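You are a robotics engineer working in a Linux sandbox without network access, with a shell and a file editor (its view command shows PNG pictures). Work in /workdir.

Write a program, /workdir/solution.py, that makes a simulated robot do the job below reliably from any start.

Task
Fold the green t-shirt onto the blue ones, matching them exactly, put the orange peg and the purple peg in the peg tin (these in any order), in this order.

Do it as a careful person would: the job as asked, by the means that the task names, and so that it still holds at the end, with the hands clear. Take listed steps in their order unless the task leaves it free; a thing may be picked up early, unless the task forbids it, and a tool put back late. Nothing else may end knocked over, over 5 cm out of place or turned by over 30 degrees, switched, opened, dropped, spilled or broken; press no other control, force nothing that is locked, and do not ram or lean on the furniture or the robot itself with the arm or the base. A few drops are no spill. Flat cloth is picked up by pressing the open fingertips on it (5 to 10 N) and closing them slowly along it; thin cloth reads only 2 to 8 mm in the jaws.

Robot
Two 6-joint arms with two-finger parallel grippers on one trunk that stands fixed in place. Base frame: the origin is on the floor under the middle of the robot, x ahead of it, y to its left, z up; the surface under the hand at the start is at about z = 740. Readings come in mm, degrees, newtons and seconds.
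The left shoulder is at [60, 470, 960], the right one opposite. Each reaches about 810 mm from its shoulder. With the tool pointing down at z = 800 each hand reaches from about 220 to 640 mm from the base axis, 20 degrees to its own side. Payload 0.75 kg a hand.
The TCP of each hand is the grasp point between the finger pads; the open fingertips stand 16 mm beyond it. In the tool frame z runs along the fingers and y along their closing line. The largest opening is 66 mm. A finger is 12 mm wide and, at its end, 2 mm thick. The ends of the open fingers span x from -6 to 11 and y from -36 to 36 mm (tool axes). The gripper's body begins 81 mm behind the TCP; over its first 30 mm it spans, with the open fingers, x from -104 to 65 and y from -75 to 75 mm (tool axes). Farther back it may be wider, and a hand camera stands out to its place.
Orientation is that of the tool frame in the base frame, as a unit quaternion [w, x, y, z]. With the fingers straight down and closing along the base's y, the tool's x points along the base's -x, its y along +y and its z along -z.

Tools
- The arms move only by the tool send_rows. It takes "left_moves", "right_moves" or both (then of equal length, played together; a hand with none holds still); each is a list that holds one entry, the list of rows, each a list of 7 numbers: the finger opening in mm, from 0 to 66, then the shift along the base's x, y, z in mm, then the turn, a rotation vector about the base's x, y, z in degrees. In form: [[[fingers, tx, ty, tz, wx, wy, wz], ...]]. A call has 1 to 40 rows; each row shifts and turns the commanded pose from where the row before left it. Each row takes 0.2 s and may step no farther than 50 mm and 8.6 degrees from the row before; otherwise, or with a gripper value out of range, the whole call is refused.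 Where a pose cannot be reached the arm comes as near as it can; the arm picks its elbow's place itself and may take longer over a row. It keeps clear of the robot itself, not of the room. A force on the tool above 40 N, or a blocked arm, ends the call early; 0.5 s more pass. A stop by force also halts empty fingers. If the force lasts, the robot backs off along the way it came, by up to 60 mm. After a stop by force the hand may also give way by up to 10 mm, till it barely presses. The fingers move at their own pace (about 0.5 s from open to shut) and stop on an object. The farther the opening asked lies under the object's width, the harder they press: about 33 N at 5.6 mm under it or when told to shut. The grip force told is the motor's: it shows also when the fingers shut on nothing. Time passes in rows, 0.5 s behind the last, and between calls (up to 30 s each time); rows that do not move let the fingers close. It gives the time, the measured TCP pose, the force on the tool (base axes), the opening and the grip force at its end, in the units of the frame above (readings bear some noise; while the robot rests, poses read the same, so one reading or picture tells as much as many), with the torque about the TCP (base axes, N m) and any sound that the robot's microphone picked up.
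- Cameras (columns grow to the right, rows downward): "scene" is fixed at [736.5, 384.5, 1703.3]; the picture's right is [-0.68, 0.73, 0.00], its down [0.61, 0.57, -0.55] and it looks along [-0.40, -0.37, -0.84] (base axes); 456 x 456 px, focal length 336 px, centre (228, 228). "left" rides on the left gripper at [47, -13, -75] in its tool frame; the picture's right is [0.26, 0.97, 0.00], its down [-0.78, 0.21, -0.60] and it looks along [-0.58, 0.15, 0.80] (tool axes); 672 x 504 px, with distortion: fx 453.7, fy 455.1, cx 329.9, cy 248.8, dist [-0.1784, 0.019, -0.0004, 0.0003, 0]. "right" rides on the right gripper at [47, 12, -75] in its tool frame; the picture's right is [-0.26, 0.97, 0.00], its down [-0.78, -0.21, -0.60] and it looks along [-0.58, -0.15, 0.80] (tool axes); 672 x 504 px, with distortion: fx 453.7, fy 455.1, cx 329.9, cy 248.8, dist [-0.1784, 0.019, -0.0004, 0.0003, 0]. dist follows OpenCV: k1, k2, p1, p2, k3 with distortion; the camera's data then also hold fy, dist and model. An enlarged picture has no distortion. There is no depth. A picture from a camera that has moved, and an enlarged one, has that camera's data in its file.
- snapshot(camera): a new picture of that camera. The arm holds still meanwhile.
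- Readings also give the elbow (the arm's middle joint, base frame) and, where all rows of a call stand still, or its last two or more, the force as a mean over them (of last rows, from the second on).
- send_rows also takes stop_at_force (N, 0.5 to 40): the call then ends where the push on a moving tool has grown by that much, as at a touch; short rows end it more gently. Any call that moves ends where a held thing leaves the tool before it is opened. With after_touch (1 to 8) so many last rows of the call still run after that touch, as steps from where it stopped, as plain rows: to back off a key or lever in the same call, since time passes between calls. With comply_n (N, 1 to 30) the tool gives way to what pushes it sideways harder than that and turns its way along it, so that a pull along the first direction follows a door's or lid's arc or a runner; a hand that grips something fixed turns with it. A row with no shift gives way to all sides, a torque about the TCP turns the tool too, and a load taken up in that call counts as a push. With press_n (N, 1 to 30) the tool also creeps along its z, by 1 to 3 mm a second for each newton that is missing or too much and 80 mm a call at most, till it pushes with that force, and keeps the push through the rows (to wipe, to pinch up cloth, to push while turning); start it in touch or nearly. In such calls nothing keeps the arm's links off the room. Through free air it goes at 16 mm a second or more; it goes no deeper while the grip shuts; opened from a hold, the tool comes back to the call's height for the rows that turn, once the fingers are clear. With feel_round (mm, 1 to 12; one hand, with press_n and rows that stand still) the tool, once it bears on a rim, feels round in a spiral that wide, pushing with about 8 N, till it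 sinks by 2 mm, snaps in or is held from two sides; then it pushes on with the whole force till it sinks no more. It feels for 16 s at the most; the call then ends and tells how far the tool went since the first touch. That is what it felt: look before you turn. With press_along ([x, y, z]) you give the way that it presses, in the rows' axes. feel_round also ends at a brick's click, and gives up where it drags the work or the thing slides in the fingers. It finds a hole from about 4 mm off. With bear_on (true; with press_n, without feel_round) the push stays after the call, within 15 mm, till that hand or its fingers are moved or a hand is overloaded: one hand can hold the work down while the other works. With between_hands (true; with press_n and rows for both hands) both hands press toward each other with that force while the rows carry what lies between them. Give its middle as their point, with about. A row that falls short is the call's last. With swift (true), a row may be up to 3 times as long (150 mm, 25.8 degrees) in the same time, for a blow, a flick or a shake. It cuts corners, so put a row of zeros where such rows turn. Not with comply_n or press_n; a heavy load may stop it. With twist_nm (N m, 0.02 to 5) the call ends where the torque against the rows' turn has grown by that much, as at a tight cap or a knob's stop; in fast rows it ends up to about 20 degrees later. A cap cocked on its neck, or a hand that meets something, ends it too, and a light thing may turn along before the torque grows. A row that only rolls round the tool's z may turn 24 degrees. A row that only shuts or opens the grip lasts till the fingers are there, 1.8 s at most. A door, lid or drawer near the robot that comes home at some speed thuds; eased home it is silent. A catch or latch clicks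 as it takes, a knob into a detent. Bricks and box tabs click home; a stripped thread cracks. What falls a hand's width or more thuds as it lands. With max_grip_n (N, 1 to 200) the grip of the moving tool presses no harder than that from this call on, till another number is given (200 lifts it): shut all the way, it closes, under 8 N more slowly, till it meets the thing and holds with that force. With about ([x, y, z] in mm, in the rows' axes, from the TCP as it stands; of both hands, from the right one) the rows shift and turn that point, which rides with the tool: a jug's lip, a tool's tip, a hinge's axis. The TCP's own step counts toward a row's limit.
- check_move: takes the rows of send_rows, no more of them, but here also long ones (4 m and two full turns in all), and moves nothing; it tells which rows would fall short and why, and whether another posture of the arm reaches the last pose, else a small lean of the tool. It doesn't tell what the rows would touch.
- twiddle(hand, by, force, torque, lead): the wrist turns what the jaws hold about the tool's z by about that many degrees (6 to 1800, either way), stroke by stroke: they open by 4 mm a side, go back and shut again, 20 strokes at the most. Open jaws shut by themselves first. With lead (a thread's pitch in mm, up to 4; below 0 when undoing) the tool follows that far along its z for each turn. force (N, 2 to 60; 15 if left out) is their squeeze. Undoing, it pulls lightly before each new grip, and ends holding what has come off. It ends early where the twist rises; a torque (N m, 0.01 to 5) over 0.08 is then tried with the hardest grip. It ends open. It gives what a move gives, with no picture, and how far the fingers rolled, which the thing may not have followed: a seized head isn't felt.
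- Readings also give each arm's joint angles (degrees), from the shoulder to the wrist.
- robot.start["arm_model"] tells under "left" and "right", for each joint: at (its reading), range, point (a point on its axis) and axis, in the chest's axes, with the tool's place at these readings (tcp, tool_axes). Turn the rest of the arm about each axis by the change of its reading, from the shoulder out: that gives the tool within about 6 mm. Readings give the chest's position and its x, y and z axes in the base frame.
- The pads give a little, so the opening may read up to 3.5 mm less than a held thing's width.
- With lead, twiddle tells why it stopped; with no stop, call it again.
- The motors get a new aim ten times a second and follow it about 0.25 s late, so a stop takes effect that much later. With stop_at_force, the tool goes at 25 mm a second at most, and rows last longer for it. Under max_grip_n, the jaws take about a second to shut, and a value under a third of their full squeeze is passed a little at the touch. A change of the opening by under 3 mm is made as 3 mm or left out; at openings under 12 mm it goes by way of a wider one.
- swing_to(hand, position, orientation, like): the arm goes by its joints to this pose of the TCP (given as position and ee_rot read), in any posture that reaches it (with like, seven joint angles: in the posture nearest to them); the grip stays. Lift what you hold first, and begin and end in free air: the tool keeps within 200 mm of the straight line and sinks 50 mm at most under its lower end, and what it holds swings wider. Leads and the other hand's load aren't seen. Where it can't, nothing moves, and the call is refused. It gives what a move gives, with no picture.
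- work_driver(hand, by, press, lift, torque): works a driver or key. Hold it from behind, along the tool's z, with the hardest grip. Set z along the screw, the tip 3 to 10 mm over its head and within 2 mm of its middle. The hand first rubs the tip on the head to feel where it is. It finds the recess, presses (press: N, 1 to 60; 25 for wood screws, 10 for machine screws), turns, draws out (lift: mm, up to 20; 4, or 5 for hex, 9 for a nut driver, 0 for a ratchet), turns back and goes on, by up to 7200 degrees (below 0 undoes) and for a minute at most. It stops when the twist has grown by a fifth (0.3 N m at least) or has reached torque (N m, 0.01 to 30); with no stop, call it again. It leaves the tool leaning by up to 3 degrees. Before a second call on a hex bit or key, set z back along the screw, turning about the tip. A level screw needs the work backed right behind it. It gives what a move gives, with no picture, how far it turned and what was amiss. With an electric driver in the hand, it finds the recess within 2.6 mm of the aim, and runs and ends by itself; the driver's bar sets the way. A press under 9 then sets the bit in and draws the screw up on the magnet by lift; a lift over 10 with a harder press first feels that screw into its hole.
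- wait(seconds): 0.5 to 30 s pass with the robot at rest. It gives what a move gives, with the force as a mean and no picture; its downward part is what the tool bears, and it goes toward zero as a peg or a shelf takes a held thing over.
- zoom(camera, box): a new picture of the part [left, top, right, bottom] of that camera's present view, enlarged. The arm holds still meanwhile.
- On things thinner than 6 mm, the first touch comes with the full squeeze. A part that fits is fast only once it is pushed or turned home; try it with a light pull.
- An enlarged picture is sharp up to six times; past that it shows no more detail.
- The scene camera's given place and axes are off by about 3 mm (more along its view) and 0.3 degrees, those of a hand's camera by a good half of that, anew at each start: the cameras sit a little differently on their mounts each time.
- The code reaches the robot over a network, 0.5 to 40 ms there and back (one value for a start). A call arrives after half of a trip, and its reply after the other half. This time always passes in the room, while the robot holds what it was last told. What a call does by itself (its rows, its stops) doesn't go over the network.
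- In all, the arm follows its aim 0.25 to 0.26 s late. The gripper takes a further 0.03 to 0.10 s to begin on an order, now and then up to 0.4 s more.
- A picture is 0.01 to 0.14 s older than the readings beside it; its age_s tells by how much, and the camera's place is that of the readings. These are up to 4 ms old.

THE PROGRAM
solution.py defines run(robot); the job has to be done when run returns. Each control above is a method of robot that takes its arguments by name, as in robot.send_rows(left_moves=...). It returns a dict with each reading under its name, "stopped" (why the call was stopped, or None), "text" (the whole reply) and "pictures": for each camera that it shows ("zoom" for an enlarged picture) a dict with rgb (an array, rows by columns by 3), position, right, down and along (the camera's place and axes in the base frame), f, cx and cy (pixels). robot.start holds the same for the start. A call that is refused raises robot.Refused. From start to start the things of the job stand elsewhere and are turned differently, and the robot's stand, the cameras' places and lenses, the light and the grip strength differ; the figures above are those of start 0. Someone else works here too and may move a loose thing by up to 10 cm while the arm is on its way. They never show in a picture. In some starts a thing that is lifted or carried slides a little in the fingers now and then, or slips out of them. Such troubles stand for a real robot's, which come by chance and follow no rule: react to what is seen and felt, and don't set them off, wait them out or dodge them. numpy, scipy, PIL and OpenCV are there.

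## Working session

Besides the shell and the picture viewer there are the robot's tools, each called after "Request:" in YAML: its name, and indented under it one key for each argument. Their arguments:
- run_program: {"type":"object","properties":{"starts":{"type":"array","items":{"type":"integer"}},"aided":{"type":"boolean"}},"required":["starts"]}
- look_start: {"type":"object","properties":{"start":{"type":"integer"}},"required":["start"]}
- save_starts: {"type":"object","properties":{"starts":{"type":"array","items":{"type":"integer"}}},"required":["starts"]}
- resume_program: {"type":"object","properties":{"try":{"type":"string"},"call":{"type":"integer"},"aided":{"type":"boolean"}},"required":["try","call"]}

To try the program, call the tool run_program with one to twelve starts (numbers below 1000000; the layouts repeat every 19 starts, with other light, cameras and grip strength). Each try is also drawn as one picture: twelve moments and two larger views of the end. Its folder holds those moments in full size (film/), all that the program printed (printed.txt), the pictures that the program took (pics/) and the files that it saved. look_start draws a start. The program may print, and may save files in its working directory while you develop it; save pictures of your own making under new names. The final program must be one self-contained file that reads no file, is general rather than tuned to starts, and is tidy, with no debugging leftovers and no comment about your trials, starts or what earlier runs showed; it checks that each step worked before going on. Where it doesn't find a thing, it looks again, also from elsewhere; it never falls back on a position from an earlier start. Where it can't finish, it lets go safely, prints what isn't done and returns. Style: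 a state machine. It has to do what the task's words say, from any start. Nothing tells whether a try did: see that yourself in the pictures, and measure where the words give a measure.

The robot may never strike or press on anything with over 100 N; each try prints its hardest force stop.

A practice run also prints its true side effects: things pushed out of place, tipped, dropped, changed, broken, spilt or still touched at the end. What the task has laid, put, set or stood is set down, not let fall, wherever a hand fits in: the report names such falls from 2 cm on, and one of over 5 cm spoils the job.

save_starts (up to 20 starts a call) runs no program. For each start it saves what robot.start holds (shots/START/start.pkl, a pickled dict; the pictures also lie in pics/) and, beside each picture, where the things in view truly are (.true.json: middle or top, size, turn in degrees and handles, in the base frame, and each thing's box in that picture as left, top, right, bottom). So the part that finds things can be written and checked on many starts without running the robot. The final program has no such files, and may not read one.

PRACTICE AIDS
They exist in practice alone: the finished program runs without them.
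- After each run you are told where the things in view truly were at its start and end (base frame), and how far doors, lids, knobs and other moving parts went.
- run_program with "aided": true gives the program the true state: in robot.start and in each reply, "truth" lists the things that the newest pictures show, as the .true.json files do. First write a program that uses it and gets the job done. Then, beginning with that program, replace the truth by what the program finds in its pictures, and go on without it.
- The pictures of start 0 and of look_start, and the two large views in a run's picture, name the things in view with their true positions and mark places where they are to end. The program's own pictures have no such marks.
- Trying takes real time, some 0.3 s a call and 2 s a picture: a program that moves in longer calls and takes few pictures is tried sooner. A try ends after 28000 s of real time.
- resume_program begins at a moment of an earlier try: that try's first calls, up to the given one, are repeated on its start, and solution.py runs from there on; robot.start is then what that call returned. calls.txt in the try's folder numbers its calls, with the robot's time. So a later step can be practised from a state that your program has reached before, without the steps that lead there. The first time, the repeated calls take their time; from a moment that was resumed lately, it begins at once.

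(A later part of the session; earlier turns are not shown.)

```bash
cd /workdir; cat dev/p3_move.py; sed -n 300,312p dev/p4_job.py; cat dev/hook.py; cat dev/tidy.py; cat dev/endm.py
```

```text
# ---------------------------------------------------------------- moving

FINGERTIPS = np.array([0.0, 0.0, 16.0])                 # from the TCP, in tool axes
CAMERA = np.array([47.0, 0.0, -75.0])
CLEAR_SIGHT = np.array([-0.36, 0.0, 0.93])              # the camera's line of sight past the fingers
FINGER = np.array([(x, y, z) for xs, ys, z in (((-8, 13), (-2, 5), 18), ((-14, 20), (-2, 20), -15),
                                               ((-36, 30), (-2, 44), -56)) for x in xs for y in ys])
HELD_PEG = np.array([(x, y, z) for x in (-65, 65) for y in (-12, 12) for z in (-2, 22)])
WRIST_BEHIND_TIPS, WRIST_REACH = 216.0, 584.0
JOINTS = [0, 1, 3, 4, 5, 6]                             # those of the seven readings that move
DEAD_BAND = np.array([0.2, 1.25, 0.9, 0.1, 0.4, 0.1])   # how far each joint trails its command
HAND_CORNERS = np.array([(x, y, z) for z in (-97, -127) for x, y in
                         ((25, 75), (25, -75), (-25, 75), (-25, -75), (65, 0), (-104, 0))])


@dataclass
class Step:
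    """Where a hand's fingertips go next; what is left out stays as it is."""
    tip: np.ndarray = None
    turn: Rotation = None
    opening: float = None
    rows: int = 1         # at least so many
    stride: float = 35.0  # mm a row at most


class Arm:
    """One arm: its readings, and rows that allow for its soft, sticking joints."""

    def __init__(self, hand, start):
        model, chest = start["arm_model"][hand], np.array(start["chest position"])
        self.hand = hand
        self.zero = np.array(model["at"])[JOINTS]
        self.limits = np.array(model["range"])[JOINTS]
        self.pivots = np.array(model["point"])[JOINTS] + chest
        self.axes = np.array(model["axis"])[JOINTS]
        self.axes /= np.linalg.norm(self.axes, axis=1)[:, None]
        self.tcp = np.array(model["tcp"]) + chest
        self.tool = Rotation.from_matrix(np.array(model["tool_axes"]).T).as_matrix()
        self.shoulder = self.pivots[1]
        self.offsets = np.zeros(6)  # true joint angles less their readings
        self.read(start)
        self.opening = float(np.clip(self.width, 0, 66))
        self.start_afresh()

    def read(self, reply):
        w, x, y, z = reply[self.hand + "_ee_rot"]
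        turn = Rotation.from_quat([x, y, z, w])
        tip = np.array(reply[self.hand + "_position"]) + turn.apply(FINGERTIPS)
        self.joints = self.offsets + self.solve(tip, turn, np.array(reply[self.hand + "_joint angles"])[JOINTS])
        self.tip, self.turn = self.pose(self.joints)
        self.width = reply[self.hand + "_width"]
        self.push = reply[self.hand + "_wrist_force"][2]

    def start_afresh(self):
        """Take the measured pose for the commanded one, as the robot does after a stop."""
        self.aim, self.aim_turn, self.aim_joints = self.tip.copy(), self.turn, self.joints.copy()
        self.sent, axes, _ = self.forward(self.joints - self.offsets)
        self.sent_turn = Rotation.from_matrix(axes)
        self.slack, self.bias, self.behind = np.zeros(6), np.zeros(6), False

    def allow_for(self, offsets):
        change, self.offsets = offsets - self.offsets, offsets
        self.joints, self.aim_joints = self.joints + change, self.aim_joints + change
        self.tip, self.turn = self.pose(self.joints)
        self.aim, self.aim_turn = self.pose(self.aim_joints)

    def forward(self, joints):
        """The TCP, the tool's axes and the Jacobian at these joint angles."""
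        turn, shift, axes, pivots = np.eye(3), np.zeros(3), [], []
        own_turns = Rotation.from_rotvec(self.axes * np.radians(joints - self.zero)[:, None])
        for axis, pivot, own in zip(self.axes, self.pivots, own_turns.as_matrix()):
            axes.append(turn @ axis)
            pivots.append(turn @ pivot + shift)
            shift, turn = shift + turn @ (pivot - own @ pivot), turn @ own
        tcp, axes = turn @ self.tcp + shift, np.array(axes)
        return tcp, turn @ self.tool, np.vstack([np.cross(axes, tcp - pivots).T, 200 * axes.T])

    def pose(self, joints):
        tcp, axes, _ = self.forward(joints)
        return tcp + axes @ FINGERTIPS, Rotation.from_matrix(axes)

    def camera_error(self, eye, readings, offsets):
        """The shift and turn from where the hand's camera is read to be to where it is."""
        (read_tip, read_turn), (tip, turn) = self.pose(readings), self.pose(readings + offsets)
        turn = turn * read_turn.inv()
        return tip + turn.apply(eye - read_tip) - eye, turn

    def solve(self, tip, turn, joints):
        """Joint angles for a pose of the fingertips, found from these on."""
        goal, goal_axes = tip - turn.apply(FINGERTIPS), turn.as_matrix()
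        for _ in range(30):
            tcp, axes, jacobian = self.forward(joints)
            miss = np.r_[goal - tcp, 200 * Rotation.from_matrix(goal_axes @ axes.T).as_rotvec()]
            if np.linalg.norm(miss) < 0.1:
                break
            step = np.degrees(np.linalg.solve(jacobian.T @ jacobian + 25 * np.eye(6),
                                              jacobian.T @ miss))
            joints = joints + step * min(1, 15 / np.abs(step).max())
            joints = np.clip(joints, self.limits[:, 0] + 3, self.limits[:, 1] - 3)
        return joints

    def holds(self, thinnest, thickest=30.0):
        return self.opening == 0 and thinnest < self.width < thickest

    def heading(self, tip):
        return bearing(tip - self.shoulder)

    def within_reach(self, tip, turn):
        """The pose, leaned away from the shoulder as far as it takes to reach tip, or nearly."""
        heading = self.heading(tip)
        for effort in range(80):
            near, leaned = tip - max(effort - 54, 0) * way(heading), tilt(min(effort, 54), heading) * turn
            wrist = near - leaned.apply([0, 0, WRIST_BEHIND_TIPS])
            if np.linalg.norm(wrist - self.shoulder) <= WRIST_REACH:
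                return near, leaned
        raise Trouble(f"the {self.hand} hand cannot reach {np.round(tip)}")

    def give(self):
        """By how many mm a newton of downward push bends the arm at its aim."""
        return (np.linalg.norm((self.aim - self.shoulder)[:2]) / 550) ** 3

    def row(self, tip, turn, opening):
        """The row that takes the fingertips on to this pose."""
        joints = self.solve(*self.within_reach(tip, turn), self.aim_joints)
        self.slack = np.clip(self.slack + (joints - self.aim_joints) / 0.4, -1, 1)
        self.aim, self.aim_turn, self.aim_joints, self.opening = tip, turn, joints, opening
        tcp, axes, _ = self.forward(joints - self.offsets + DEAD_BAND * self.slack + self.bias)
        shift = tcp - self.sent
        twist = (Rotation.from_matrix(axes) * self.sent_turn.inv()).as_rotvec(degrees=True)
        excess = max(np.linalg.norm(shift) / 49.5, np.linalg.norm(twist) / 8.5, 1)
        shift, twist, self.behind = shift / excess, twist / excess, excess > 1
        self.sent = self.sent + shift
        self.sent_turn = Rotation.from_rotvec(twist, degrees=True) * self.sent_turn
        return [float(value) for value in (opening, *shift, *twist)]

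    def rows_needed(self, step):
        far = 0 if step.tip is None else np.linalg.norm(step.tip - self.aim)
        angle = 0 if step.turn is None else np.degrees((step.turn * self.aim_turn.inv()).magnitude())
        return int(np.ceil(max(step.rows, far / step.stride, angle / 7)))

    def rows(self, step, count):
        tip, turn, opening = self.aim, self.aim_turn, self.opening
        shift = np.zeros(3) if step.tip is None else step.tip - tip
        twist = np.zeros(3) if step.turn is None else (step.turn * turn.inv()).as_rotvec()
        widening = 0 if step.opening is None else step.opening - opening
        return [self.row(tip + t * shift, Rotation.from_rotvec(t * twist) * turn, opening + t * widening)
                for t in np.arange(1, count + 1) / count]

    def note_press(self):
        """A press has moved the command: it now lies below the touch by the arm's give."""
        sunk = UP * (self.tip[2] - max(self.push - 3, 0) * self.give() - self.aim[2])
        self.aim, self.sent = self.aim + sunk, self.sent + sunk
        self.aim_joints = self.solve(*self.within_reach(self.aim, self.aim_turn), self.aim_joints)

    def hides(self, tip, eye, points):
        """The share of the points that the arm would hide from eye, pointing down at tip."""
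        out, wrist = way(self.heading(tip)), tip + WRIST_BEHIND_TIPS * UP
        span = wrist - self.shoulder
        apart = np.linalg.norm(span)
        rise = (UP * (span @ out) - out * span[2]) / apart
        elbow = self.shoulder + span / 2 + rise * np.sqrt(max(303 ** 2 - apart ** 2 / 4, 0))
        parts = [(p, 60) for a, b in ((self.shoulder, elbow), (elbow, wrist))
                 for p in np.linspace(a, b, 7)]
        parts += [(tip + 35 * UP, 50), (tip + 120 * UP, 95), (tip + 125 * UP + 80 * out, 55)]
        rays = (points - eye) / np.linalg.norm(points - eye, axis=1)[:, None]
        return np.any([np.linalg.norm(np.cross(rays, p - eye), axis=1) < r for p, r in parts], 0).mean()


def clears_body(tip, turn):
    """Whether the gripper keeps off the robot's trunk in this pose."""
    corners = tip + turn.apply(HAND_CORNERS)
    return not np.any((corners[:, 0] < BODY_FRONT + 18) & (corners[:, 2] < BODY_HEIGHTS[1] + 18))


class Rig:
    """Both arms and the cameras."""

    def __init__(self, robot):
        self.robot = robot
        self.scene = robot.start["pictures"]["scene"]
        self.scene_error = np.zeros(3), Rotation.identity()
        self.arm = {hand: Arm(hand, robot.start) for hand in SIDE}

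    def play(self, paths, settle=False, press=None):
        """Play a list of steps for each hand.

        With settle, the miss at the end, in free air, is allowed for in later moves.
        With press, the tool keeps pushing down with that many newtons.
        """
        arms = [self.arm[hand] for hand in paths]
        rows = {arm.hand: [] for arm in arms}
        for steps in zip_longest(*paths.values(), fillvalue=Step()):
            count = max(arm.rows_needed(step) for arm, step in zip(arms, steps))
            for arm, step in zip(arms, steps):
                rows[arm.hand] += arm.rows(step, count)
        while any(arm.behind for arm in arms):
            for arm in arms:
                rows[arm.hand] += arm.rows(Step(), 1)
        options = {"press_n": press, "press_along": [0, 0, -1]} if press else {}
        for first in range(0, len(rows[arms[0].hand]), 40):
            moves = {hand + "_moves": [own[first:first + 40]] for hand, own in rows.items()}
            reply = self.robot.send_rows(**moves, **options)
            for arm in self.arm.values():
                arm.read(reply)
            if reply["stopped"]:
                for arm in arms:
                    arm.start_afresh()
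                raise Stopped(reply["stopped"])
        for arm in arms:
            if press:
                arm.note_press()
            elif settle and np.abs(arm.aim_joints - arm.joints).max() < 4:
                arm.bias += 0.7 * np.clip(arm.aim_joints - arm.joints, -2, 2)

    def move(self, hand, *steps, **options):
        self.play({hand: steps}, **options)

    def route(self, hand, tip, turn, opening=None, height=110.0):
        """Steps that go over everything on the table to a pose in free air."""
        arm = self.arm[hand]
        level = max(TABLE + height, min(arm.aim[2], tip[2]))
        steps = []
        if np.linalg.norm((tip - arm.aim)[:2]) > 60 or (turn * arm.aim_turn.inv()).magnitude() > 1:
            if arm.aim[2] < level - 5:
                steps.append(Step(np.r_[arm.aim[:2], level]))
            over = np.r_[tip[:2], max(level, tip[2])]
            steps += self.swing(arm, steps[0].tip if steps else arm.aim, over, turn)
        return steps + [Step(tip, turn, opening, rows=2, stride=25)]

    def travel(self, hand, *pose, **options):
        self.play({hand: self.route(hand, *pose, **options)}, settle=True)

    @staticmethod
    def swing(arm, start, end, turn):
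        """Steps along a line that turn the wrist the way its range allows."""
        def split(rotation):
            along = rotation.apply([0, 0, 1])
            lean = tilt(np.degrees(np.arccos(min(-along[2], 1))), bearing(along))
            return lean.as_rotvec(), bearing((lean.inv() * rotation).apply([-1, 0, 0]))

        (lean0, yaw0), (lean1, yaw1) = split(arm.aim_turn), split(turn)
        rolled = arm.heading(start) + SIDE[arm.hand] * arm.aim_joints[-1]
        yaw0 = rolled + wrap(yaw0 - rolled)
        yaw1 = arm.heading(end) + wrap(yaw1 - arm.heading(end))
        count = 1 + int(abs(yaw1 - yaw0) // 60)
        return [Step(start + t * (end - start), Rotation.from_rotvec(lean0 + t * (lean1 - lean0))
                     * fingers_down(yaw0 + t * (yaw1 - yaw0)), stride=45)
                for t in np.arange(1, count + 1) / count]

    def park(self, region):
        """Raise the hands to their own sides, where they hide least of a region."""
        points = np.array([spot(x, y, 10) for x in np.linspace(*region[:2], 9)
                           for y in np.linspace(*region[2:], 9)])
        routes = {}
        for hand, arm in self.arm.items():
            places = [arm.shoulder - 20 * UP + reach * way(SIDE[hand] * angle)
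                      for angle in (-45, -20, 0, 20, 45) for reach in (330, 430)]
            place = min(places, key=lambda p: arm.hides(p, self.scene["position"], points)
                        + np.linalg.norm(p - arm.aim) / 50000)
            if np.linalg.norm(place - arm.aim) > 1:
                routes[hand] = self.route(hand, place, fingers_down(arm.heading(place)))
        if routes:
            self.play(routes, settle=True)

    def scene_view(self, region, height):
        corners = project(self.scene, [spot(x, y, height) for x in region[:2] for y in region[2:]])
        size = np.array(self.scene["rgb"].shape[1::-1])
        low, high = np.clip(corners.min(0), 0, size), np.clip(corners.max(0), 0, size)
        half = np.clip((high - low).max(), 60, size.min()) / 2
        middle = np.clip((low + high) / 2, half, size - half)
        box = [int(edge) for edge in (*(middle - half), *(middle + half))]
        picture = self.robot.zoom(camera="scene", box=box)["pictures"]["zoom"]
        return TopView(corrected(picture, *self.scene_error), region, height)

    def overhead_view(self, hand, frame, height):
        """The view from straight over a thing, through the gap between the open fingers."""
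        eye = frame.at(0, 0, height + 400)
        heading = self.arm[hand].heading(eye)
        yaw = heading + np.clip(wrap(frame.yaw + 180 - heading), -168, 168)
        sight = fingers_down(yaw).apply(FINGERTIPS - CAMERA + (0, SIDE[hand] * 12, 0))
        length = np.linalg.norm(sight)
        turn = fingers_down(yaw, np.degrees(np.arccos(-sight[2] / length)), bearing(-sight))
        self.travel(hand, eye - length * UP, turn, opening=66)
        return self.hand_view(hand, around(eye, 190), height)

    def hand_view(self, hand, region, height):
        """The view from a hand's camera, with the fingers and what they hold blacked out."""
        arm, picture = self.arm[hand], self.robot.snapshot(camera=hand)["pictures"][hand]
        error = arm.camera_error(np.array(picture["position"]), arm.joints - arm.offsets, arm.offsets)
        picture = corrected(picture, *error)
        picture["rgb"] = np.array(picture["rgb"])
        fingers = [(FINGER + (0, arm.width / 2, 0)) * (1, side, 1) for side in (1, -1)]
        for part in fingers if arm.opening else fingers + [HELD_PEG]:
            pixels = project(picture, arm.tip + arm.turn.apply(part - FINGERTIPS))
            cv2.fillConvexPoly(picture["rgb"], cv2.convexHull(np.int32(pixels)), 0)
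        return TopView(picture, region, height)

    def calibrate(self, sightings, frame):
        """Find the joints' offsets and the scene camera's error that make all sightings of the
        open shirt agree, and allow for them from now on. False if they cannot be made to agree."""
        def split(values):
            return (dict(zip(SIDE, values[:12].reshape(2, 6))),
                    (values[12:15], Rotation.from_rotvec(values[15:18], degrees=True)))

        def gaps(values):
            offsets, scene_error = split(values)
            outline = Frame(*values[18:] + (frame.x, frame.y, frame.yaw)).to_base(open_shape())
            for hand, readings, eye, rays in sightings:
                shift, turn = self.arm[hand].camera_error(eye, readings, offsets[hand]) if hand else scene_error
                turned = turn.apply(rays)
                points = eye + shift + turned * (rays[:, 2:] - shift[2]) / turned[:, 2:]
                yield from_polygon(points, outline)[0]

        def misses(values, scale):
            return np.r_[scale * np.arctan(np.concatenate(list(gaps(values))) / scale) / 3, values / usual]

        usual = np.repeat([1.2, 2.5, 1.2, 2.5, 3, 0.25, 10], 3)
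        values = np.zeros(len(usual))
        for scale in (30, 4):
            values = least_squares(misses, values, x_scale=usual, max_nfev=15, args=(scale,)).x
        if np.mean([np.mean(np.abs(own) < 4) > 0.7 for own in gaps(values)]) < 0.8:
            return False
        offsets, self.scene_error = split(values)
        for hand, arm in self.arm.items():
            arm.allow_for(offsets[hand])
        return True



    def fold_right(self):
        self.expected = [(ONE_SIDE, STRIP_REGION), (OPEN, SHIRT_REGION)]
        roomy = [grip for grip in SLEEVE_GRIPS if self.room_by_tin(self.shirt.frame, grip) > 10]
        self.fold_side("right", *(roomy[0] if roomy else SLEEVE_GRIPS[-1]))
        return State.INSPECT

    def fold_left(self):
        self.expected = [(STRIP, STRIP_REGION), (ONE_SIDE, SHIRT_REGION)]
        self.fold_side("left", *SLEEVE_GRIPS[0])
        return State.INSPECT

    def fold_hem(self):

# ======== dev hooks
import os, re, pickle, glob, time, traceback, json
from PIL import Image
np.set_printoptions(precision=0, suppress=True, linewidth=200)
START=int(re.search(r'start(\d+)',os.getcwd()).group(1)); VAR=START//19
LOG=open('log.txt','w'); CLOCK=[0.]; TRUTH={}; NV=[0]; JOB=[None]
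def log(*a): LOG.write(f'{CLOCK[0]:6.1f} '+' '.join(map(str,a))+'\n'); LOG.flush()
print=log
class Spy:
    def __init__(s,robot): s.r=robot; s.start=robot.start; s.Refused=robot.Refused; s.n=0; s.take(s.start)
    def take(s,r):
        CLOCK[0]=r.get('clock',CLOCK[0]); s.last=r; seen={}
        for o in r.get('truth') or []:
            if o['name'] not in seen or o.get('centre',[0,0,0])[2]>seen[o['name']].get('centre',[0,0,0])[2]: seen[o['name']]=o
        TRUTH.update(seen); return r
    def __getattr__(s,k):
        f=getattr(s.r,k)
        def g(**kw): s.n+=1; return s.take(f(**kw))
        return g
def wrapf(obj,name,after):
    f=getattr(obj,name) if not isinstance(obj,dict) else obj[name]
    def g(*a,**k):
        r=f(*a,**k); after(r,*a,**k); return r
    if isinstance(obj,dict): obj[name]=g
    else: setattr(obj,name,g)
import sys
def caller():
    f=sys._getframe(2); out=[]
    while f and len(out)<2:
        if f.f_code.co_name not in ('g','move','play','_play','_move','<lambda>','views','find','<dictcomp>','follow'): out.append(f.f_code.co_name)
        f=f.f_back
    return '<'.join(out)
_play0=Rig.play
def _play(s,paths,**k):
    why=''
    try: _play0(s,paths,**k)
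    except Stopped as e: why='STOP '+str(e)[:150]; raise
    finally:
        for h in paths:
            a=s.arm[h]; log(f"  {caller()} {h[0]} tip={a.tip} e={a.tip-a.aim} Fz={a.push:.0f} w={a.width}{' press' if k.get('press') else ''}",why)
    if PEEK and sys._getframe(2).f_code.co_name in PEEK:
        s.robot.zoom(camera='scene',box=[0,100,200,300]); o=TRUTH.get('green t-shirt',{}); log('PEEK',o.get('centre'),tshirt(),tblue())
PEEK=[]; SPLIT=[]
_move0=Rig.move
def _move(s,hand,*steps,**k):
    if SPLIT and sys._getframe(1).f_code.co_name=='stack' and len(steps)>5:
        for st in steps:
            _move0(s,hand,st,**k); p=JOB[0].pile
            px=project(s.scene,p.at(0,60,60)); im=s.robot.zoom(camera='scene',box=[int(px[0]-65),int(px[1]-65),int(px[0]+65),int(px[1]+65)])['pictures']['zoom']['rgb']
            NV[0]+=1; Image.fromarray(im).save(f'top_{NV[0]:02d}_flip.png'); log('PEEK',tshirt(),tblue())
    else: _move0(s,hand,*steps,**k)
Rig.move=_move
Rig.play=_play
def save(v,name,polys=(),pts=None):
    im=v.rgb.copy()
    for Q in polys: cv2.polylines(im,[np.int32((Q-v.corner)[:,::-1])],True,(255,255,255),1)
    if pts is not None and len(pts): q=np.int32(pts-v.corner); im[q[:,0],q[:,1]]=(255,0,255)
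    NV[0]+=1; Image.fromarray(im[::-1,::-1]).save(f'top_{NV[0]:02d}_{name}.png')
def fr(f): return 'None' if f is None else f'({f.x:.0f},{f.y:.0f},{f.yaw:.1f})'
def tshirt():
    o=TRUTH.get('green t-shirt')
    return '' if not o else f"| true c {o['centre'][:2]} hem {o['own_corners'][0]} {o['own_corners'][1]} neck {o['neck']} top {o['top_z']}".replace('.0','')
def tblue():
    o=TRUTH.get('folded blue t-shirt')
    return '' if not o else f"blue {o['centre'][:2]} {o['yaw']}".replace('.0','')
def _solid(r,v,c,solid,yaws=None):
    o=TRUTH.get({'blue':'folded blue t-shirt','red':'peg tin'}.get(c,c+' peg'),{})
    log('SEE',c,'hand' if v.eye[2]<1300 else 'scene',fr(r),'| true',o.get('centre'),o.get('yaw'))
    if c=='blue' and v.eye[2]<1300: pickle.dump(v.__dict__,open('pileview.pkl','wb'))
    if r is None or v.eye[2]<1300 or c=='blue': save(v,c,[v.silhouette(solid,r)] if r else [])
def _shirt(r,v,stage):
    name=stage.shape.__name__[:-6]
    if r is None: log('SEE',name,None); save(v,name); return
    log('SEE',name,fr(r.frame),r.widths,f'share {r.share:.2f}',tshirt()); save(v,name,[r.outline()])
def _over(r,v,p):
    end=sys._getframe(2).f_code.co_name=='check_stack'; name='end' if end else 'extent'
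    log('SEE',name,'' if r is None else f'{r.ravel()} size {r[1]-r[0]}','frame',fr(p),tshirt(),tblue())
    if end: json.dump(dict(truth=TRUTH,pile=(p.x,p.y,p.yaw)),open('end.json','w'))
    pt=v.patches('green',1500)
    if pt: np.save(name+'.npy',v.points(pt[0]))
    save(v,name,[p.to_base(np.array([(114.5,94.5),(114.5,-94.5),(-114.5,-94.5),(-114.5,94.5)]))])
def _again(r,v,t):
    o=TRUTH.get('peg tin',{}); log('SEE tin again',fr(r),'prior',fr(t),'| true',o.get('centre'),o.get('yaw')); save(v,'tin',[v.silhouette(TIN,r or t)],v.rim(v.all_patches('red',120)))
def _shift(r,v,outline): log('SEE shift',r); save(v,'shift',[outline+(r[:2] if r is not None else 0)],shirt_rim(v))
def _edge(r,v,edge,inward): log('SEE edge',r); save(v,'shift',[Frame(*(edge+(0 if r is None else r))[:2],inward).to_base([(0,-40),(0,40)])],shirt_rim(v))
def _pa(r,v,p): log('SEE pile again',fr(r),'prior',fr(p),tblue()); pickle.dump((v.__dict__,enc(p),TRUTH),open(f'endview{NV[0]}.pkl','wb'))
G=globals(); wrapf(G,'see_lower_half',lambda r,v,p:log('SEE showing',r)); wrapf(G,'see_pile_again',_pa); wrapf(G,'see_edge',_edge); wrapf(G,'see_solid',_solid); wrapf(G,'see_shirt',_shirt); wrapf(G,'see_shift',_shift); wrapf(G,'see_extent',_over); wrapf(G,'see_tin_again',_again)
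wrapf(G,'see_in_tin',lambda r,v,t,c:log('IN TIN',c,r,TRUTH.get(c+' peg',{}).get('centre')))
wrapf(Rig,'calibrate',lambda r,s,si,f:log('CAL',r,[len(x[-1]) for x in si],*[np.array2string(a,precision=1) for a in (s.arm['left'].offsets,s.arm['right'].offsets,s.scene_error[0],s.scene_error[1].as_rotvec(degrees=True)*10)]))
STAGES=[OPEN,ONE_SIDE,STRIP,PACKET]
def enc(v):
    if isinstance(v,Frame): return dict(F=(v.x,v.y,v.yaw))
    if isinstance(v,Stage): return dict(G=[x is v for x in STAGES].index(True))
    if isinstance(v,Shirt): return dict(S=enc([v.stage,v.frame,v.widths,v.share]))
    return type(v)(enc(x) for x in v) if isinstance(v,(list,tuple)) else v
def dec(v):
    if isinstance(v,dict): return Frame(*v['F']) if 'F' in v else STAGES[v['G']] if 'G' in v else Shirt(*dec(v['S']))
    return type(v)(dec(x) for x in v) if isinstance(v,(list,tuple)) else v
def mark(job,state):
    d=dict(clock=CLOCK[0],state=state.name,scene=job.rig.scene,serr=job.rig.scene_error,arms={h:dict(a.__dict__) for h,a in job.rig.arm.items()},
           job={k:enc(v) for k,v in job.__dict__.items() if k not in('rig','visits')})
    try:
        if state.name not in('INSPECT','CLEAR_PEGS','CENTRE_SHIRT','CALIBRATE'): pickle.dump(d,open(f'mark_{job.rig.robot.n}.pkl','wb'))
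    except Exception as e: log('no mark',e)
    log('STATE',state.name,'call',job.rig.robot.n)
for _s in State:
    if hasattr(Job,_s.name.lower()):
        def _mk(st,f):
            def g(s):
                if st.name in STOP_AT: raise Trouble('dev stop')
                mark(s,st); r=f(s); return JUMP.get(st.name,r)
            return g
        setattr(Job,_s.name.lower(),_mk(_s,getattr(Job,_s.name.lower())))
STOP_AT=[]; JUMP={}; P={}; FIRST=[State.CALIBRATE]
def run(robot):
    spy=Spy(robot)
    try:
        setup(); G.update(P); log(P)
        if spy.start['clock']>0.5:
            d=min((pickle.load(open(f,'rb')) for f in glob.glob(f'/workdir/runs/{RESUME[0]}_start{START}/mark_*.pkl')),key=lambda d:abs(d['clock']-spy.start['clock']))
            job=Job.__new__(Job); job.rig=Rig.__new__(Rig); job.rig.robot=spy; job.rig.scene=d['scene']; job.rig.scene_error=d['serr']; job.rig.arm={}
            for h,a in d['arms'].items(): job.rig.arm[h]=Arm.__new__(Arm); job.rig.arm[h].__dict__.update(a)
            for k,v in d['job'].items(): setattr(job,k,dec(v))
            job.visits=Counter(); FIRST[0]=State[d['state']]; log('resumed',d['clock'],d['state'])
        else: job=Job(spy)
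        JOB[0]=job; job.run(FIRST[0]); log('FINISHED')
    except Trouble as t:
        log('TROUBLE',t,job.undone())
        if 'dev stop' not in str(t): job.let_go()
    except Exception: log(traceback.format_exc()[-900:])
RESUME=['*']
import sys,glob,re,numpy as np
for d in sorted(glob.glob(f'/workdir/runs/{sys.argv[1]}_*'),key=lambda d:int(d.split('start')[1])):
    L=open(d+'/log.txt').read(); s=int(d.split('start')[1]); T=L[L.find('STATE STACK'):]
    w=[x for x in re.findall(r'pinch<stack.* w=([\d.]+)',T) if float(x)<15]; out=[]
    for l in T.split('\n'):
        if 'SEE end' in l:
            m=re.search(r'SEE end \[(.*?)\]',l)
            if m:
                e=[float(t) for t in m.group(1).split()]; top=re.search(r'top (\d+)',l)
                out.append('u%+.0f v%+.0f w%.0f'%((e[0]+e[2])/2,(e[1]+e[3])/2,e[3]-e[1])+(' z'+top.group(1)[1:] if top else ''))
        if 'SEE showing' in l: out.append('s%.0f'%float(l.split()[-1]))
        if 'STATE SMOOTH' in l: out.append('>S>')
        if 'STATE NUDGE' in l: out.append('>N>')
        if 'STOP' in l: out.append('STOP')
        if 'TROUBLE' in l and 'dev stop' not in l: out.append(l)
    x=re.findall(r'SEE extent .*? size \[(.*?)\]',L)
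    print(s,s%19,*re.findall(r': (-?[\d.]+)',L.split('\n')[0]),'pk',x[-1].split()[1] if x else '','w',*w,'|',*out)
"""python3 dev/endm.py RUN : green's outline (hand cam) against the true top blue shirt"""
import re,glob,json,sys,numpy as np,cv2
rows=[]
for d in sorted(glob.glob(f'/workdir/runs/{sys.argv[1]}_*'),key=lambda d:int(d.split('start')[1])):
    try: P=np.load(d+'/end.npy').astype(float); J=json.load(open(d+'/end.json'))
    except Exception: print(d[-4:],'no end'); continue
    T=J['truth']; b=T.get('folded blue t-shirt'); g=T.get('green t-shirt')
    c,yaw=(b['centre'][:2],b['yaw']+90) if b else (J['pile'][:2],J['pile'][2])
    a=np.radians(yaw); Q=(P-c)@np.array([[np.cos(a),np.sin(a)],[-np.sin(a),np.cos(a)]]).T
    def edge(ax,sg,lo,hi):
        o=1-ax; t=np.arange(lo,hi,6); e=[(sg*Q[np.abs(Q[:,o]-k)<3,ax]).max()*sg for k in t]; p=np.polyfit(t,e,1); return np.degrees(p[0])*(1 if ax else -1)
    m=Q.mean(0); yl,yr,yn=edge(1,1,m[0]-70,m[0]+60),edge(1,-1,m[0]-70,m[0]+60),edge(0,-1,m[1]-55,m[1]+55)
    r=cv2.minAreaRect(np.float32(Q)); ra=(r[2]+45)%90-45
    ov=np.r_[-np.array([114.5,94.5])-Q.min(0),Q.max(0)-(114.5,94.5)]
    print(d.split('start')[1],'over n,r,f,l',np.round(ov).astype(int),'size',np.round(np.ptp(Q,axis=0)).astype(int),'yaw L,R,N,rect',np.round([yl,yr,yn,ra]).astype(int),'fill %.2f'%(len(Q)/r[1][0]/r[1][1]),'nearx',P[:,0].min(),
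      *(['dc',np.int32(np.subtract(g['centre'][:2],c)),'top',g['top_z'],'pile err',np.round(np.subtract(J['pile'],(*c,yaw)))] if g else []))
    rows.append(np.r_[ov,yl,yr,yn,ra])
print('mean',np.round(np.mean(rows,0),1),'sd',np.round(np.std(rows,0),1))
```

```bash
cd /workdir; python3 dev/tidy.py 044; python3 dev/endm.py 044; python3 dev/endm.py 037; python3 dev/hemo.py 044; cat runs/044_start532/end.json | python3 -m json.tool | head -120
```

```text
532 0 44 34 pk 179. w 6.7 | u+6 v+8 w193 z23 s9 >S> u+4 v-8 w195 z20 s0 >N> u+4 v-0 w193 z19 s0
533 1 52 34 pk 181. w 8.8 | u+6 v+6 w195 z28 s13 >S> u+2 v-21 w196 z19 s5 >N> u+6 v-9 w212 z23 s25 >S> u+6 v-12 w208 z15 s15 >S> u+6 v-15 w206 z16 s9 >N> u+4 v-9 w214 z14 s23 >S> u+5 v-10 w215 z14 s17 >N> u+5 v-8 w216 z14 s27
534 2 50 28 pk 193. w 6.2 7.5 | u+6 v-11 w218 z27 s13 >S> u+4 v-16 w207 z16 s0 >N> u+10 v-8 w219 z18 s11 >S> u+8 v-14 w210 z16 s0 >N> u+11 v-7 w212 z16 s7
537 5 44 34 pk 181. w 8.2 | u+6 v-3 w202 z26 s18 >S> u+6 v-3 w202 z17 s17 >S> u+6 v-4 w200 z17 s16 >S> u+6 v-6 w198 z18 s14 >S> u+6 v-9 w196 z19 s11 >N> u+12 v-4 w201 z18 s17
538 6 52 34 pk 192. w 6.9 | u+4 v-10 w202 z20 s17 >S> u+3 v-10 w202 z19 s16 >S> u+2 v-10 w201 z19 s15 >S> u+2 v-11 w200 z19 s13 >S> u+2 v-12 w199 z18 s8 >N> u+2 v-11 w200 z18 s13 >N> u+2 v-11 w200 z18 s17 >N> u+2 v-10 w201 z21 s18
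540 8 50 28 pk 182. w 7.7 | u+11 v-6 w197 z43 s20 >S> u+9 v-20 w191 z19 s0 >N> u+4 v-4 w197 z20 s12 >S> u+2 v-20 w193 z17 s0 >N> u+4 v-6 w199 z20 s13 >S> u+4 v-18 w190 z16 s0 >N> u+2 v-4 w200 z18 s14 >S> u+4 v-16 w197 z18 s7
542 10 44 34 pk 200. w 7.6 | u+8 v-3 w212 z28 s6 >S> u+6 v-7 w218 z20 s0
544 12 52 34 pk 183. w 8.0 | u+13 v+7 w198 z32 s8 >S> u+9 v-14 w202 z19 s0 >N> u+10 v+2 w205 z23 s6
545 13 50 28 pk 179. w 9.7 | u+3 v-18 w199 z30 s16 >S> u+4 v-24 w187 z22 s7 >N> u+6 v-16 w198 z26 s19 >S> u+5 v-21 w188 z22 s5 >N> u+4 v-16 w198 z22 s14 >S> u+6 v-24 w188 z21 s0 >N> u+6 v-14 w194 z23 s9
547 15 44 34 pk 195. w 7.9 | u+17 v+7 w208 z27 s13 >S> u+16 v+6 w208 z27 s10
549 17 52 34 pk 171. w 8.9 | u+4 v-12 w193 z17 s16 >S> u+4 v-16 w191 z17 s10 >N> u+3 v-10 w198 z13 s18 >S> u+4 v-14 w193 z16 s11 >S> u+4 v-16 w193 z18 s7 >N> u+4 v-8 w197 z15 s16 >S> u+5 v-13 w196 z17 s10 >N> u+3 v-8 w201 z15 s16
550 18 50 28 pk 183. w 7.6 | u+12 v-16 w205 z31 s27 >S> u+12 v-16 w204 z17 s21 >S> u+12 v-18 w202 z17 s18 >S> u+12 v-18 w201 z16 s16 >S> u+14 v-20 w201 z16 s15 >N> u+12 v-12 w208 z18 s29 >N> u+9 v-6 w213 z19 s34
532 over n,r,f,l [-13  -3   9   8] size [225 194] yaw L,R,N,rect [ 0 -7 -6 -3] fill 0.78 nearx 190.61338536169092 dc [-2  6] top 819.0 pile err [ 7.  6. -0.]
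533 over n,r,f,l [ 0 19 -1 10] size [228 218] yaw L,R,N,rect [13 -5  4  4] fill 0.86 nearx 192.76099617469458 dc [ 0 -4] top 814.0 pile err [-6.  3.  0.]
534 over n,r,f,l [-15  11   6  14] size [220 214] yaw L,R,N,rect [ 7 -3  2  2] fill 0.78 nearx 197.31260886597363 dc [ 8 -3] top 816.0 pile err [-1.  8.  1.]
537 over n,r,f,l [-7 10 14  4] size [236 203] yaw L,R,N,rect [ 3 -6 -7 -4] fill 0.87 nearx 185.72093963442546 dc [6 3] top 818.0 pile err [-1.  1.  0.]
538 over n,r,f,l [-9 17 -5 -4] size [215 203] yaw L,R,N,rect [ 5 -3  1  1] fill 0.90 nearx 240.06011284767402 dc [-3 -3] top 821.0 pile err [-1.  0. -0.]
540 over n,r,f,l [-13  15  11  -4] size [226 200] yaw L,R,N,rect [ 4 -4  3  2] fill 0.91 nearx 205.37715939529778 dc [ -2 -15] top 818.0 pile err [8. 6. 1.]
542 over n,r,f,l [-18  21   7  11] size [218 221] yaw L,R,N,rect [11 -6 -1  0] fill 0.72 nearx 250.75355424339295 dc [  1 -13] top 820.0 pile err [5. 2. 0.]
544 over n,r,f,l [-15   5   6  12] size [220 206] yaw L,R,N,rect [ 6 -2 -1  0] fill 0.92 nearx 195.11827791883616 dc [10  0] top 823.0 pile err [-1.  2.  0.]
545 over n,r,f,l [-15  10   6  -4] size [220 195] yaw L,R,N,rect [ 8 -1 -3  1] fill 0.89 nearx 259.48581335714226 dc [  1 -17] top 823.0 pile err [3. 7. 1.]
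547 over n,r,f,l [-11   2   0  18] size [218 209] yaw L,R,N,rect [ 5 -4 -2  2] fill 0.90 nearx 188.18955210887373 dc [11 10] top 827.0 pile err [-11.   3.  -1.]
549 over n,r,f,l [-8 14 -7 -2] size [214 202] yaw L,R,N,rect [10 -4 -2  0] fill 0.88 nearx 232.09330849881138 dc [-2 -6] top 815.0 pile err [-3. -0.  0.]
550 over n,r,f,l [-10  15   5  10] size [224 214] yaw L,R,N,rect [  4 -10  -4  -4] fill 0.88 nearx 194.1341684369653 dc [3 6] top 819.0 pile err [-3.  4.  0.]
mean [-11.2  11.3   4.1   6.2   6.2  -4.6  -1.3   0.1] sd [4.5 6.7 6.  7.4 3.5 2.2 3.3 2.4]
513 over n,r,f,l [-12  -1   6  11] size [222 198] yaw L,R,N,rect [6 1 2 2] fill 0.78 nearx 193.58989660746056 dc [0 3] top 823.0 pile err [ 3.  4. -0.]
514 over n,r,f,l [-2  7 -3  4] size [223 200] yaw L,R,N,rect [  2  -5 -10  -3] fill 0.78 nearx 196.22422663019347 dc [-2  2] top 822.0 pile err [-5.  2.  1.]
515 over n,r,f,l [-10  -9   8  25] size [226 205] yaw L,R,N,rect [10 -2  5  4] fill 0.77 nearx 196.76043597687567 dc [13 11] top 818.0 pile err [-8.  5.  2.]
516 over n,r,f,l [-10   8  -4   4] size [215 201] yaw L,R,N,rect [5 1 0 0] fill 0.77 nearx 203.21561503532644 dc [-4  0] top 832.0 pile err [-2.  7. -0.]
519 over n,r,f,l [-12   5  -1  10] size [216 204] yaw L,R,N,rect [ 6 -4  1 -1] fill 0.87 nearx 241.76639532213284 dc [-3  3] top 842.0 pile err [-0.  3. -0.]
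521 over n,r,f,l [-12   4   4   0] size [221 193] yaw L,R,N,rect [6 1 2 2] fill 0.78 nearx 202.40503353995678 dc [-4 -8] top 822.0 pile err [8. 4. 1.]
524 over n,r,f,l [-14   4   5  10] size [220 203] yaw L,R,N,rect [ 7 -1  2  2] fill 0.88 nearx 245.1431773600837 dc [-4 -3] top 837.0 pile err [ 4. 18.  1.]
525 over n,r,f,l [-16  -7   8  32] size [221 214] yaw L,R,N,rect [10 -4  3  3] fill 0.85 nearx 194.95298066108592 dc [ 9 15] top 822.0 pile err [-2.  2.  0.]
526 over n,r,f,l [-6  2  0  4] size [223 194] yaw L,R,N,rect [ 5 -3 -2 -2] fill 0.78 nearx 251.15276062098212 dc [-6 -5] top 830.0 pile err [4. 6. 0.]
529 over n,r,f,l [ 2  3  0 13] size [231 205] yaw L,R,N,rect [  1  -6 -12  -5] fill 0.76 nearx 198.15735730065666 dc [-2  9] top 818.0 pile err [-7.  1. -1.]
530 over n,r,f,l [ -9  13  -2 -13] size [219 189] yaw L,R,N,rect [ 4  0  0 -1] fill 0.78 nearx 231.85378752512662 dc [ -4 -13] top 830.0 pile err [-1.  2.  0.]
531 over n,r,f,l [-5 13  3  1] size [227 203] yaw L,R,N,rect [  3  -7 -11  -4] fill 0.76 nearx 189.44460782137776 dc [ 3 -2] top 826.0 pile err [-5.  2. -0.]
mean [-8.9  3.5  1.9  8.3  5.5 -2.4 -1.7 -0.3] sd [ 5.   6.6  4.  11.4  2.7  2.7  5.7  2.8]
044 532  0 land -8 w [71.0, 96.0] scene err  +4 drift  -1 tips-est  -8 hem-tips  -2 sep  92 off H  -4 X  -2 E  -6 gap 111  97  95 top 823 6.7
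044 533  1 land -8 w [67.0, 97.0] scene err  +3 drift  -3 tips-est  -7 hem-tips  +1 sep  88 off H  +0 X  +2 E -16 gap 106 102 115 top 828 8.8
044 534  2 land -8 w [81.0, 99.0] scene err  +6 drift  -3 tips-est  -7 hem-tips -15 sep 107 off H -12 X -14 E +12 gap 112 101 111 top 827 6.2 7.5
044 537  5 land -8 w [75.0, 90.0] scene err  +1 drift  -1 tips-est  -6 hem-tips  +3 sep 105 off H  -2 X  +0 E -18 gap 117 112 130 top 826 8.2
044 538  6 land -8 w [83.0, 91.0] scene err  +6 drift  +8 tips-est  -7 hem-tips +10 sep 107 off H  +1 X  +0 E  -4 gap  36  75  91 top 820 6.9
044 540  8 land -8 w [77.0, 92.0] scene err  +7 drift  -2 tips-est  -6 hem-tips  +4 sep  93 off H  +6 X  +8 E -32 gap 114 106 123 top 843 7.7
044 542 10 land -8 w [87.0, 96.0] scene err  +4 drift  +7 tips-est  -6 hem-tips  +6 sep 109 off H  -3 X  -4 E +14 gap  89 118 146 top 828 7.6
044 544 12 land -8 w [67.0, 90.0] scene err  +1 drift  +1 tips-est -10 hem-tips  +4 sep  86 off H  -6 X  -6 E  -6 gap 113 108 121 top 832 8.0
044 545 13 land -8 w [75.0, 89.0] scene err  +2 drift  +1 tips-est  -4 hem-tips  +2 sep 105 off H  -1 X  -1 E -12 gap 126 124 150 top 830 9.7
044 547 15 land -8 w [82.0, 99.0] scene err  +7 drift  +0 tips-est  -8 hem-tips +21 sep 111 off H +20 X +20 E -26 gap  89  97 113 top 827 7.9
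044 549 17 land -8 w [75.0, 89.0] scene err  +2 drift  -2 tips-est  -6 hem-tips  +0 sep  92 off H  -2 X  +1 E -16 gap 118 107 126 top 817 8.9
044 550 18 land -8 w [82.0, 91.0] scene err  -1 drift  -2 tips-est -10 hem-tips  +2 sep 113 off H  -7 X  -8 E  -4 gap 130 110 134 top 831 7.6
[ 3.6  0.2  0.9  3.   7.2 -9.2] [ 2.6  3.5  1.5  7.8  7.8 20.1]
{
    "truth": {
        "green t-shirt": {
            "name": "green t-shirt",
            "centre": [
                293.0,
                -433.0,
                794.0
            ],
            "corners": [
                [
                    385.0,
                    -533.0,
                    792.0
                ],
                [
                    406.0,
                    -355.0,
                    784.0
                ],
                [
                    204.0,
                    -342.0,
                    796.0
                ],
                [
                    188.0,
                    -505.0,
                    795.0
                ]
            ],
            "top_z": 819.0,
            "own_corners": [
                [
                    393.0,
                    -387.0,
                    787.0
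                ],
                [
                    376.0,
                    -489.0,
                    787.0
                ],
                [
                    333.0,
                    -387.0,
                    786.0
                ],
                [
                    311.0,
                    -452.0,
                    790.0
                ]
            ],
            "lies_open": 0.26,
            "neck": [
                395.0,
                -447.0,
                789.0
            ]
        },
        "orange peg": {
            "name": "orange peg",
            "centre": [
                314.0,
                396.0,
                748.0
            ],
            "size": [
                88.0,
                17.0,
                16.0
            ],
            "yaw": 149.0,
            "tilt": 0,
            "foot_top_z": [
                740.0,
                756.0
            ]
        },
        "wash tin": {
            "name": "wash tin",
            "top": [
                575.0,
                -424.0,
                744.0
            ],
            "size": [
                124.0,
                79.0
            ],
            "yaw": -77.0
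        },
        "purple peg": {
            "name": "purple peg",
            "centre": [
                386.0,
                224.0,
                748.0
            ],
            "size": [
                88.0,
                17.0,
                16.0
            ],
            "yaw": -138.0,
            "tilt": 0,
            "foot_top_z": [
                740.0,
                756.0
            ]
        },
        "peg tin": {
            "name": "peg tin",
            "centre": [
                575.0,
                -424.0,
                762.0
            ],
            "size": [
```

```bash
cd /workdir; cat dev/seq.py; python3 dev/seq.py 044 - 266x6 end:0 end:1; ls runs/044_start532; cat runs/044_start532/printed.txt | head
```

```text
"""python3 dev/seq.py RUN starts(comma or -) width name[:index] ...  -> pics/v.png"""
import sys,glob,os,re; sys.path.insert(0,'/workdir/dev')
from view import *
n=sys.argv[1]; runs=sorted(glob.glob(f'/workdir/runs/{n}_*'),key=lambda d:int(re.search(r'start(\d+)',d).group(1)))
if sys.argv[2]!='-': runs=[d for d in runs if re.search(r'start(\d+)',d).group(1) in sys.argv[2].split(',')]
w,_,cols=sys.argv[3].partition('x'); fs=[]
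for d in runs:
    T=sorted(glob.glob(d+'/top_*.png'))
    for a in sys.argv[4:]:
        name,_,i=a.partition(':'); c=[t for t in T if t.endswith('_'+name+'.png')]
        try: im=np.array(Image.open(c[int(i or 0)]).convert('RGB'))
        except IndexError: im=np.zeros((9,10,3),np.uint8)
        if name in('packet','strip','one_side'):
            g=(im[...,1].astype(int)>im[...,0]*1.15)&(im[...,1].astype(int)>im[...,2]*1.15); P=np.argwhere(g)
            if len(P):
                c=np.median(P,0).astype(int); h=170 if name=='packet' else 260; im=np.pad(im,((h,h),(h,h),(0,0)))[c[0]:c[0]+2*h,c[1]:c[1]+2*h]
        im=cv2.resize(im,(int(w),int(w)),interpolation=cv2.INTER_AREA)
        if a==sys.argv[4]: cv2.putText(im,re.search(r'start(\d+)',d).group(1),(3,16),0,.55,(0,0,0),2)
        fs.append(im)
sheet(fs,'/workdir/pics/v.png',w=int(w),n=int(cols or len(sys.argv)-4))
calls.txt
end.json
end.npy
endview17.pkl
endview18.pkl
endview19.pkl
extent.npy
film
film.png
log.txt
mark_101.pkl
mark_104.pkl
mark_106.pkl
mark_111.pkl
mark_37.pkl
mark_47.pkl
mark_57.pkl
mark_75.pkl
mark_84.pkl
mark_90.pkl
mark_99.pkl
pics
pileview.pkl
printed.txt
solution.py
top_01_open.png
top_02_open.png
top_03_open.png
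top_04_shift.png
top_05_one_side.png
top_06_shift.png
top_07_strip.png
top_08_shift.png
top_09_shift.png
top_10_packet.png
top_11_blue.png
top_12_packet.png
top_13_blue.png
top_14_blue.png
top_15_packet.png
top_16_extent.png
top_17_shift.png
top_18_end.png
top_19_end.png
top_20_end.png
```

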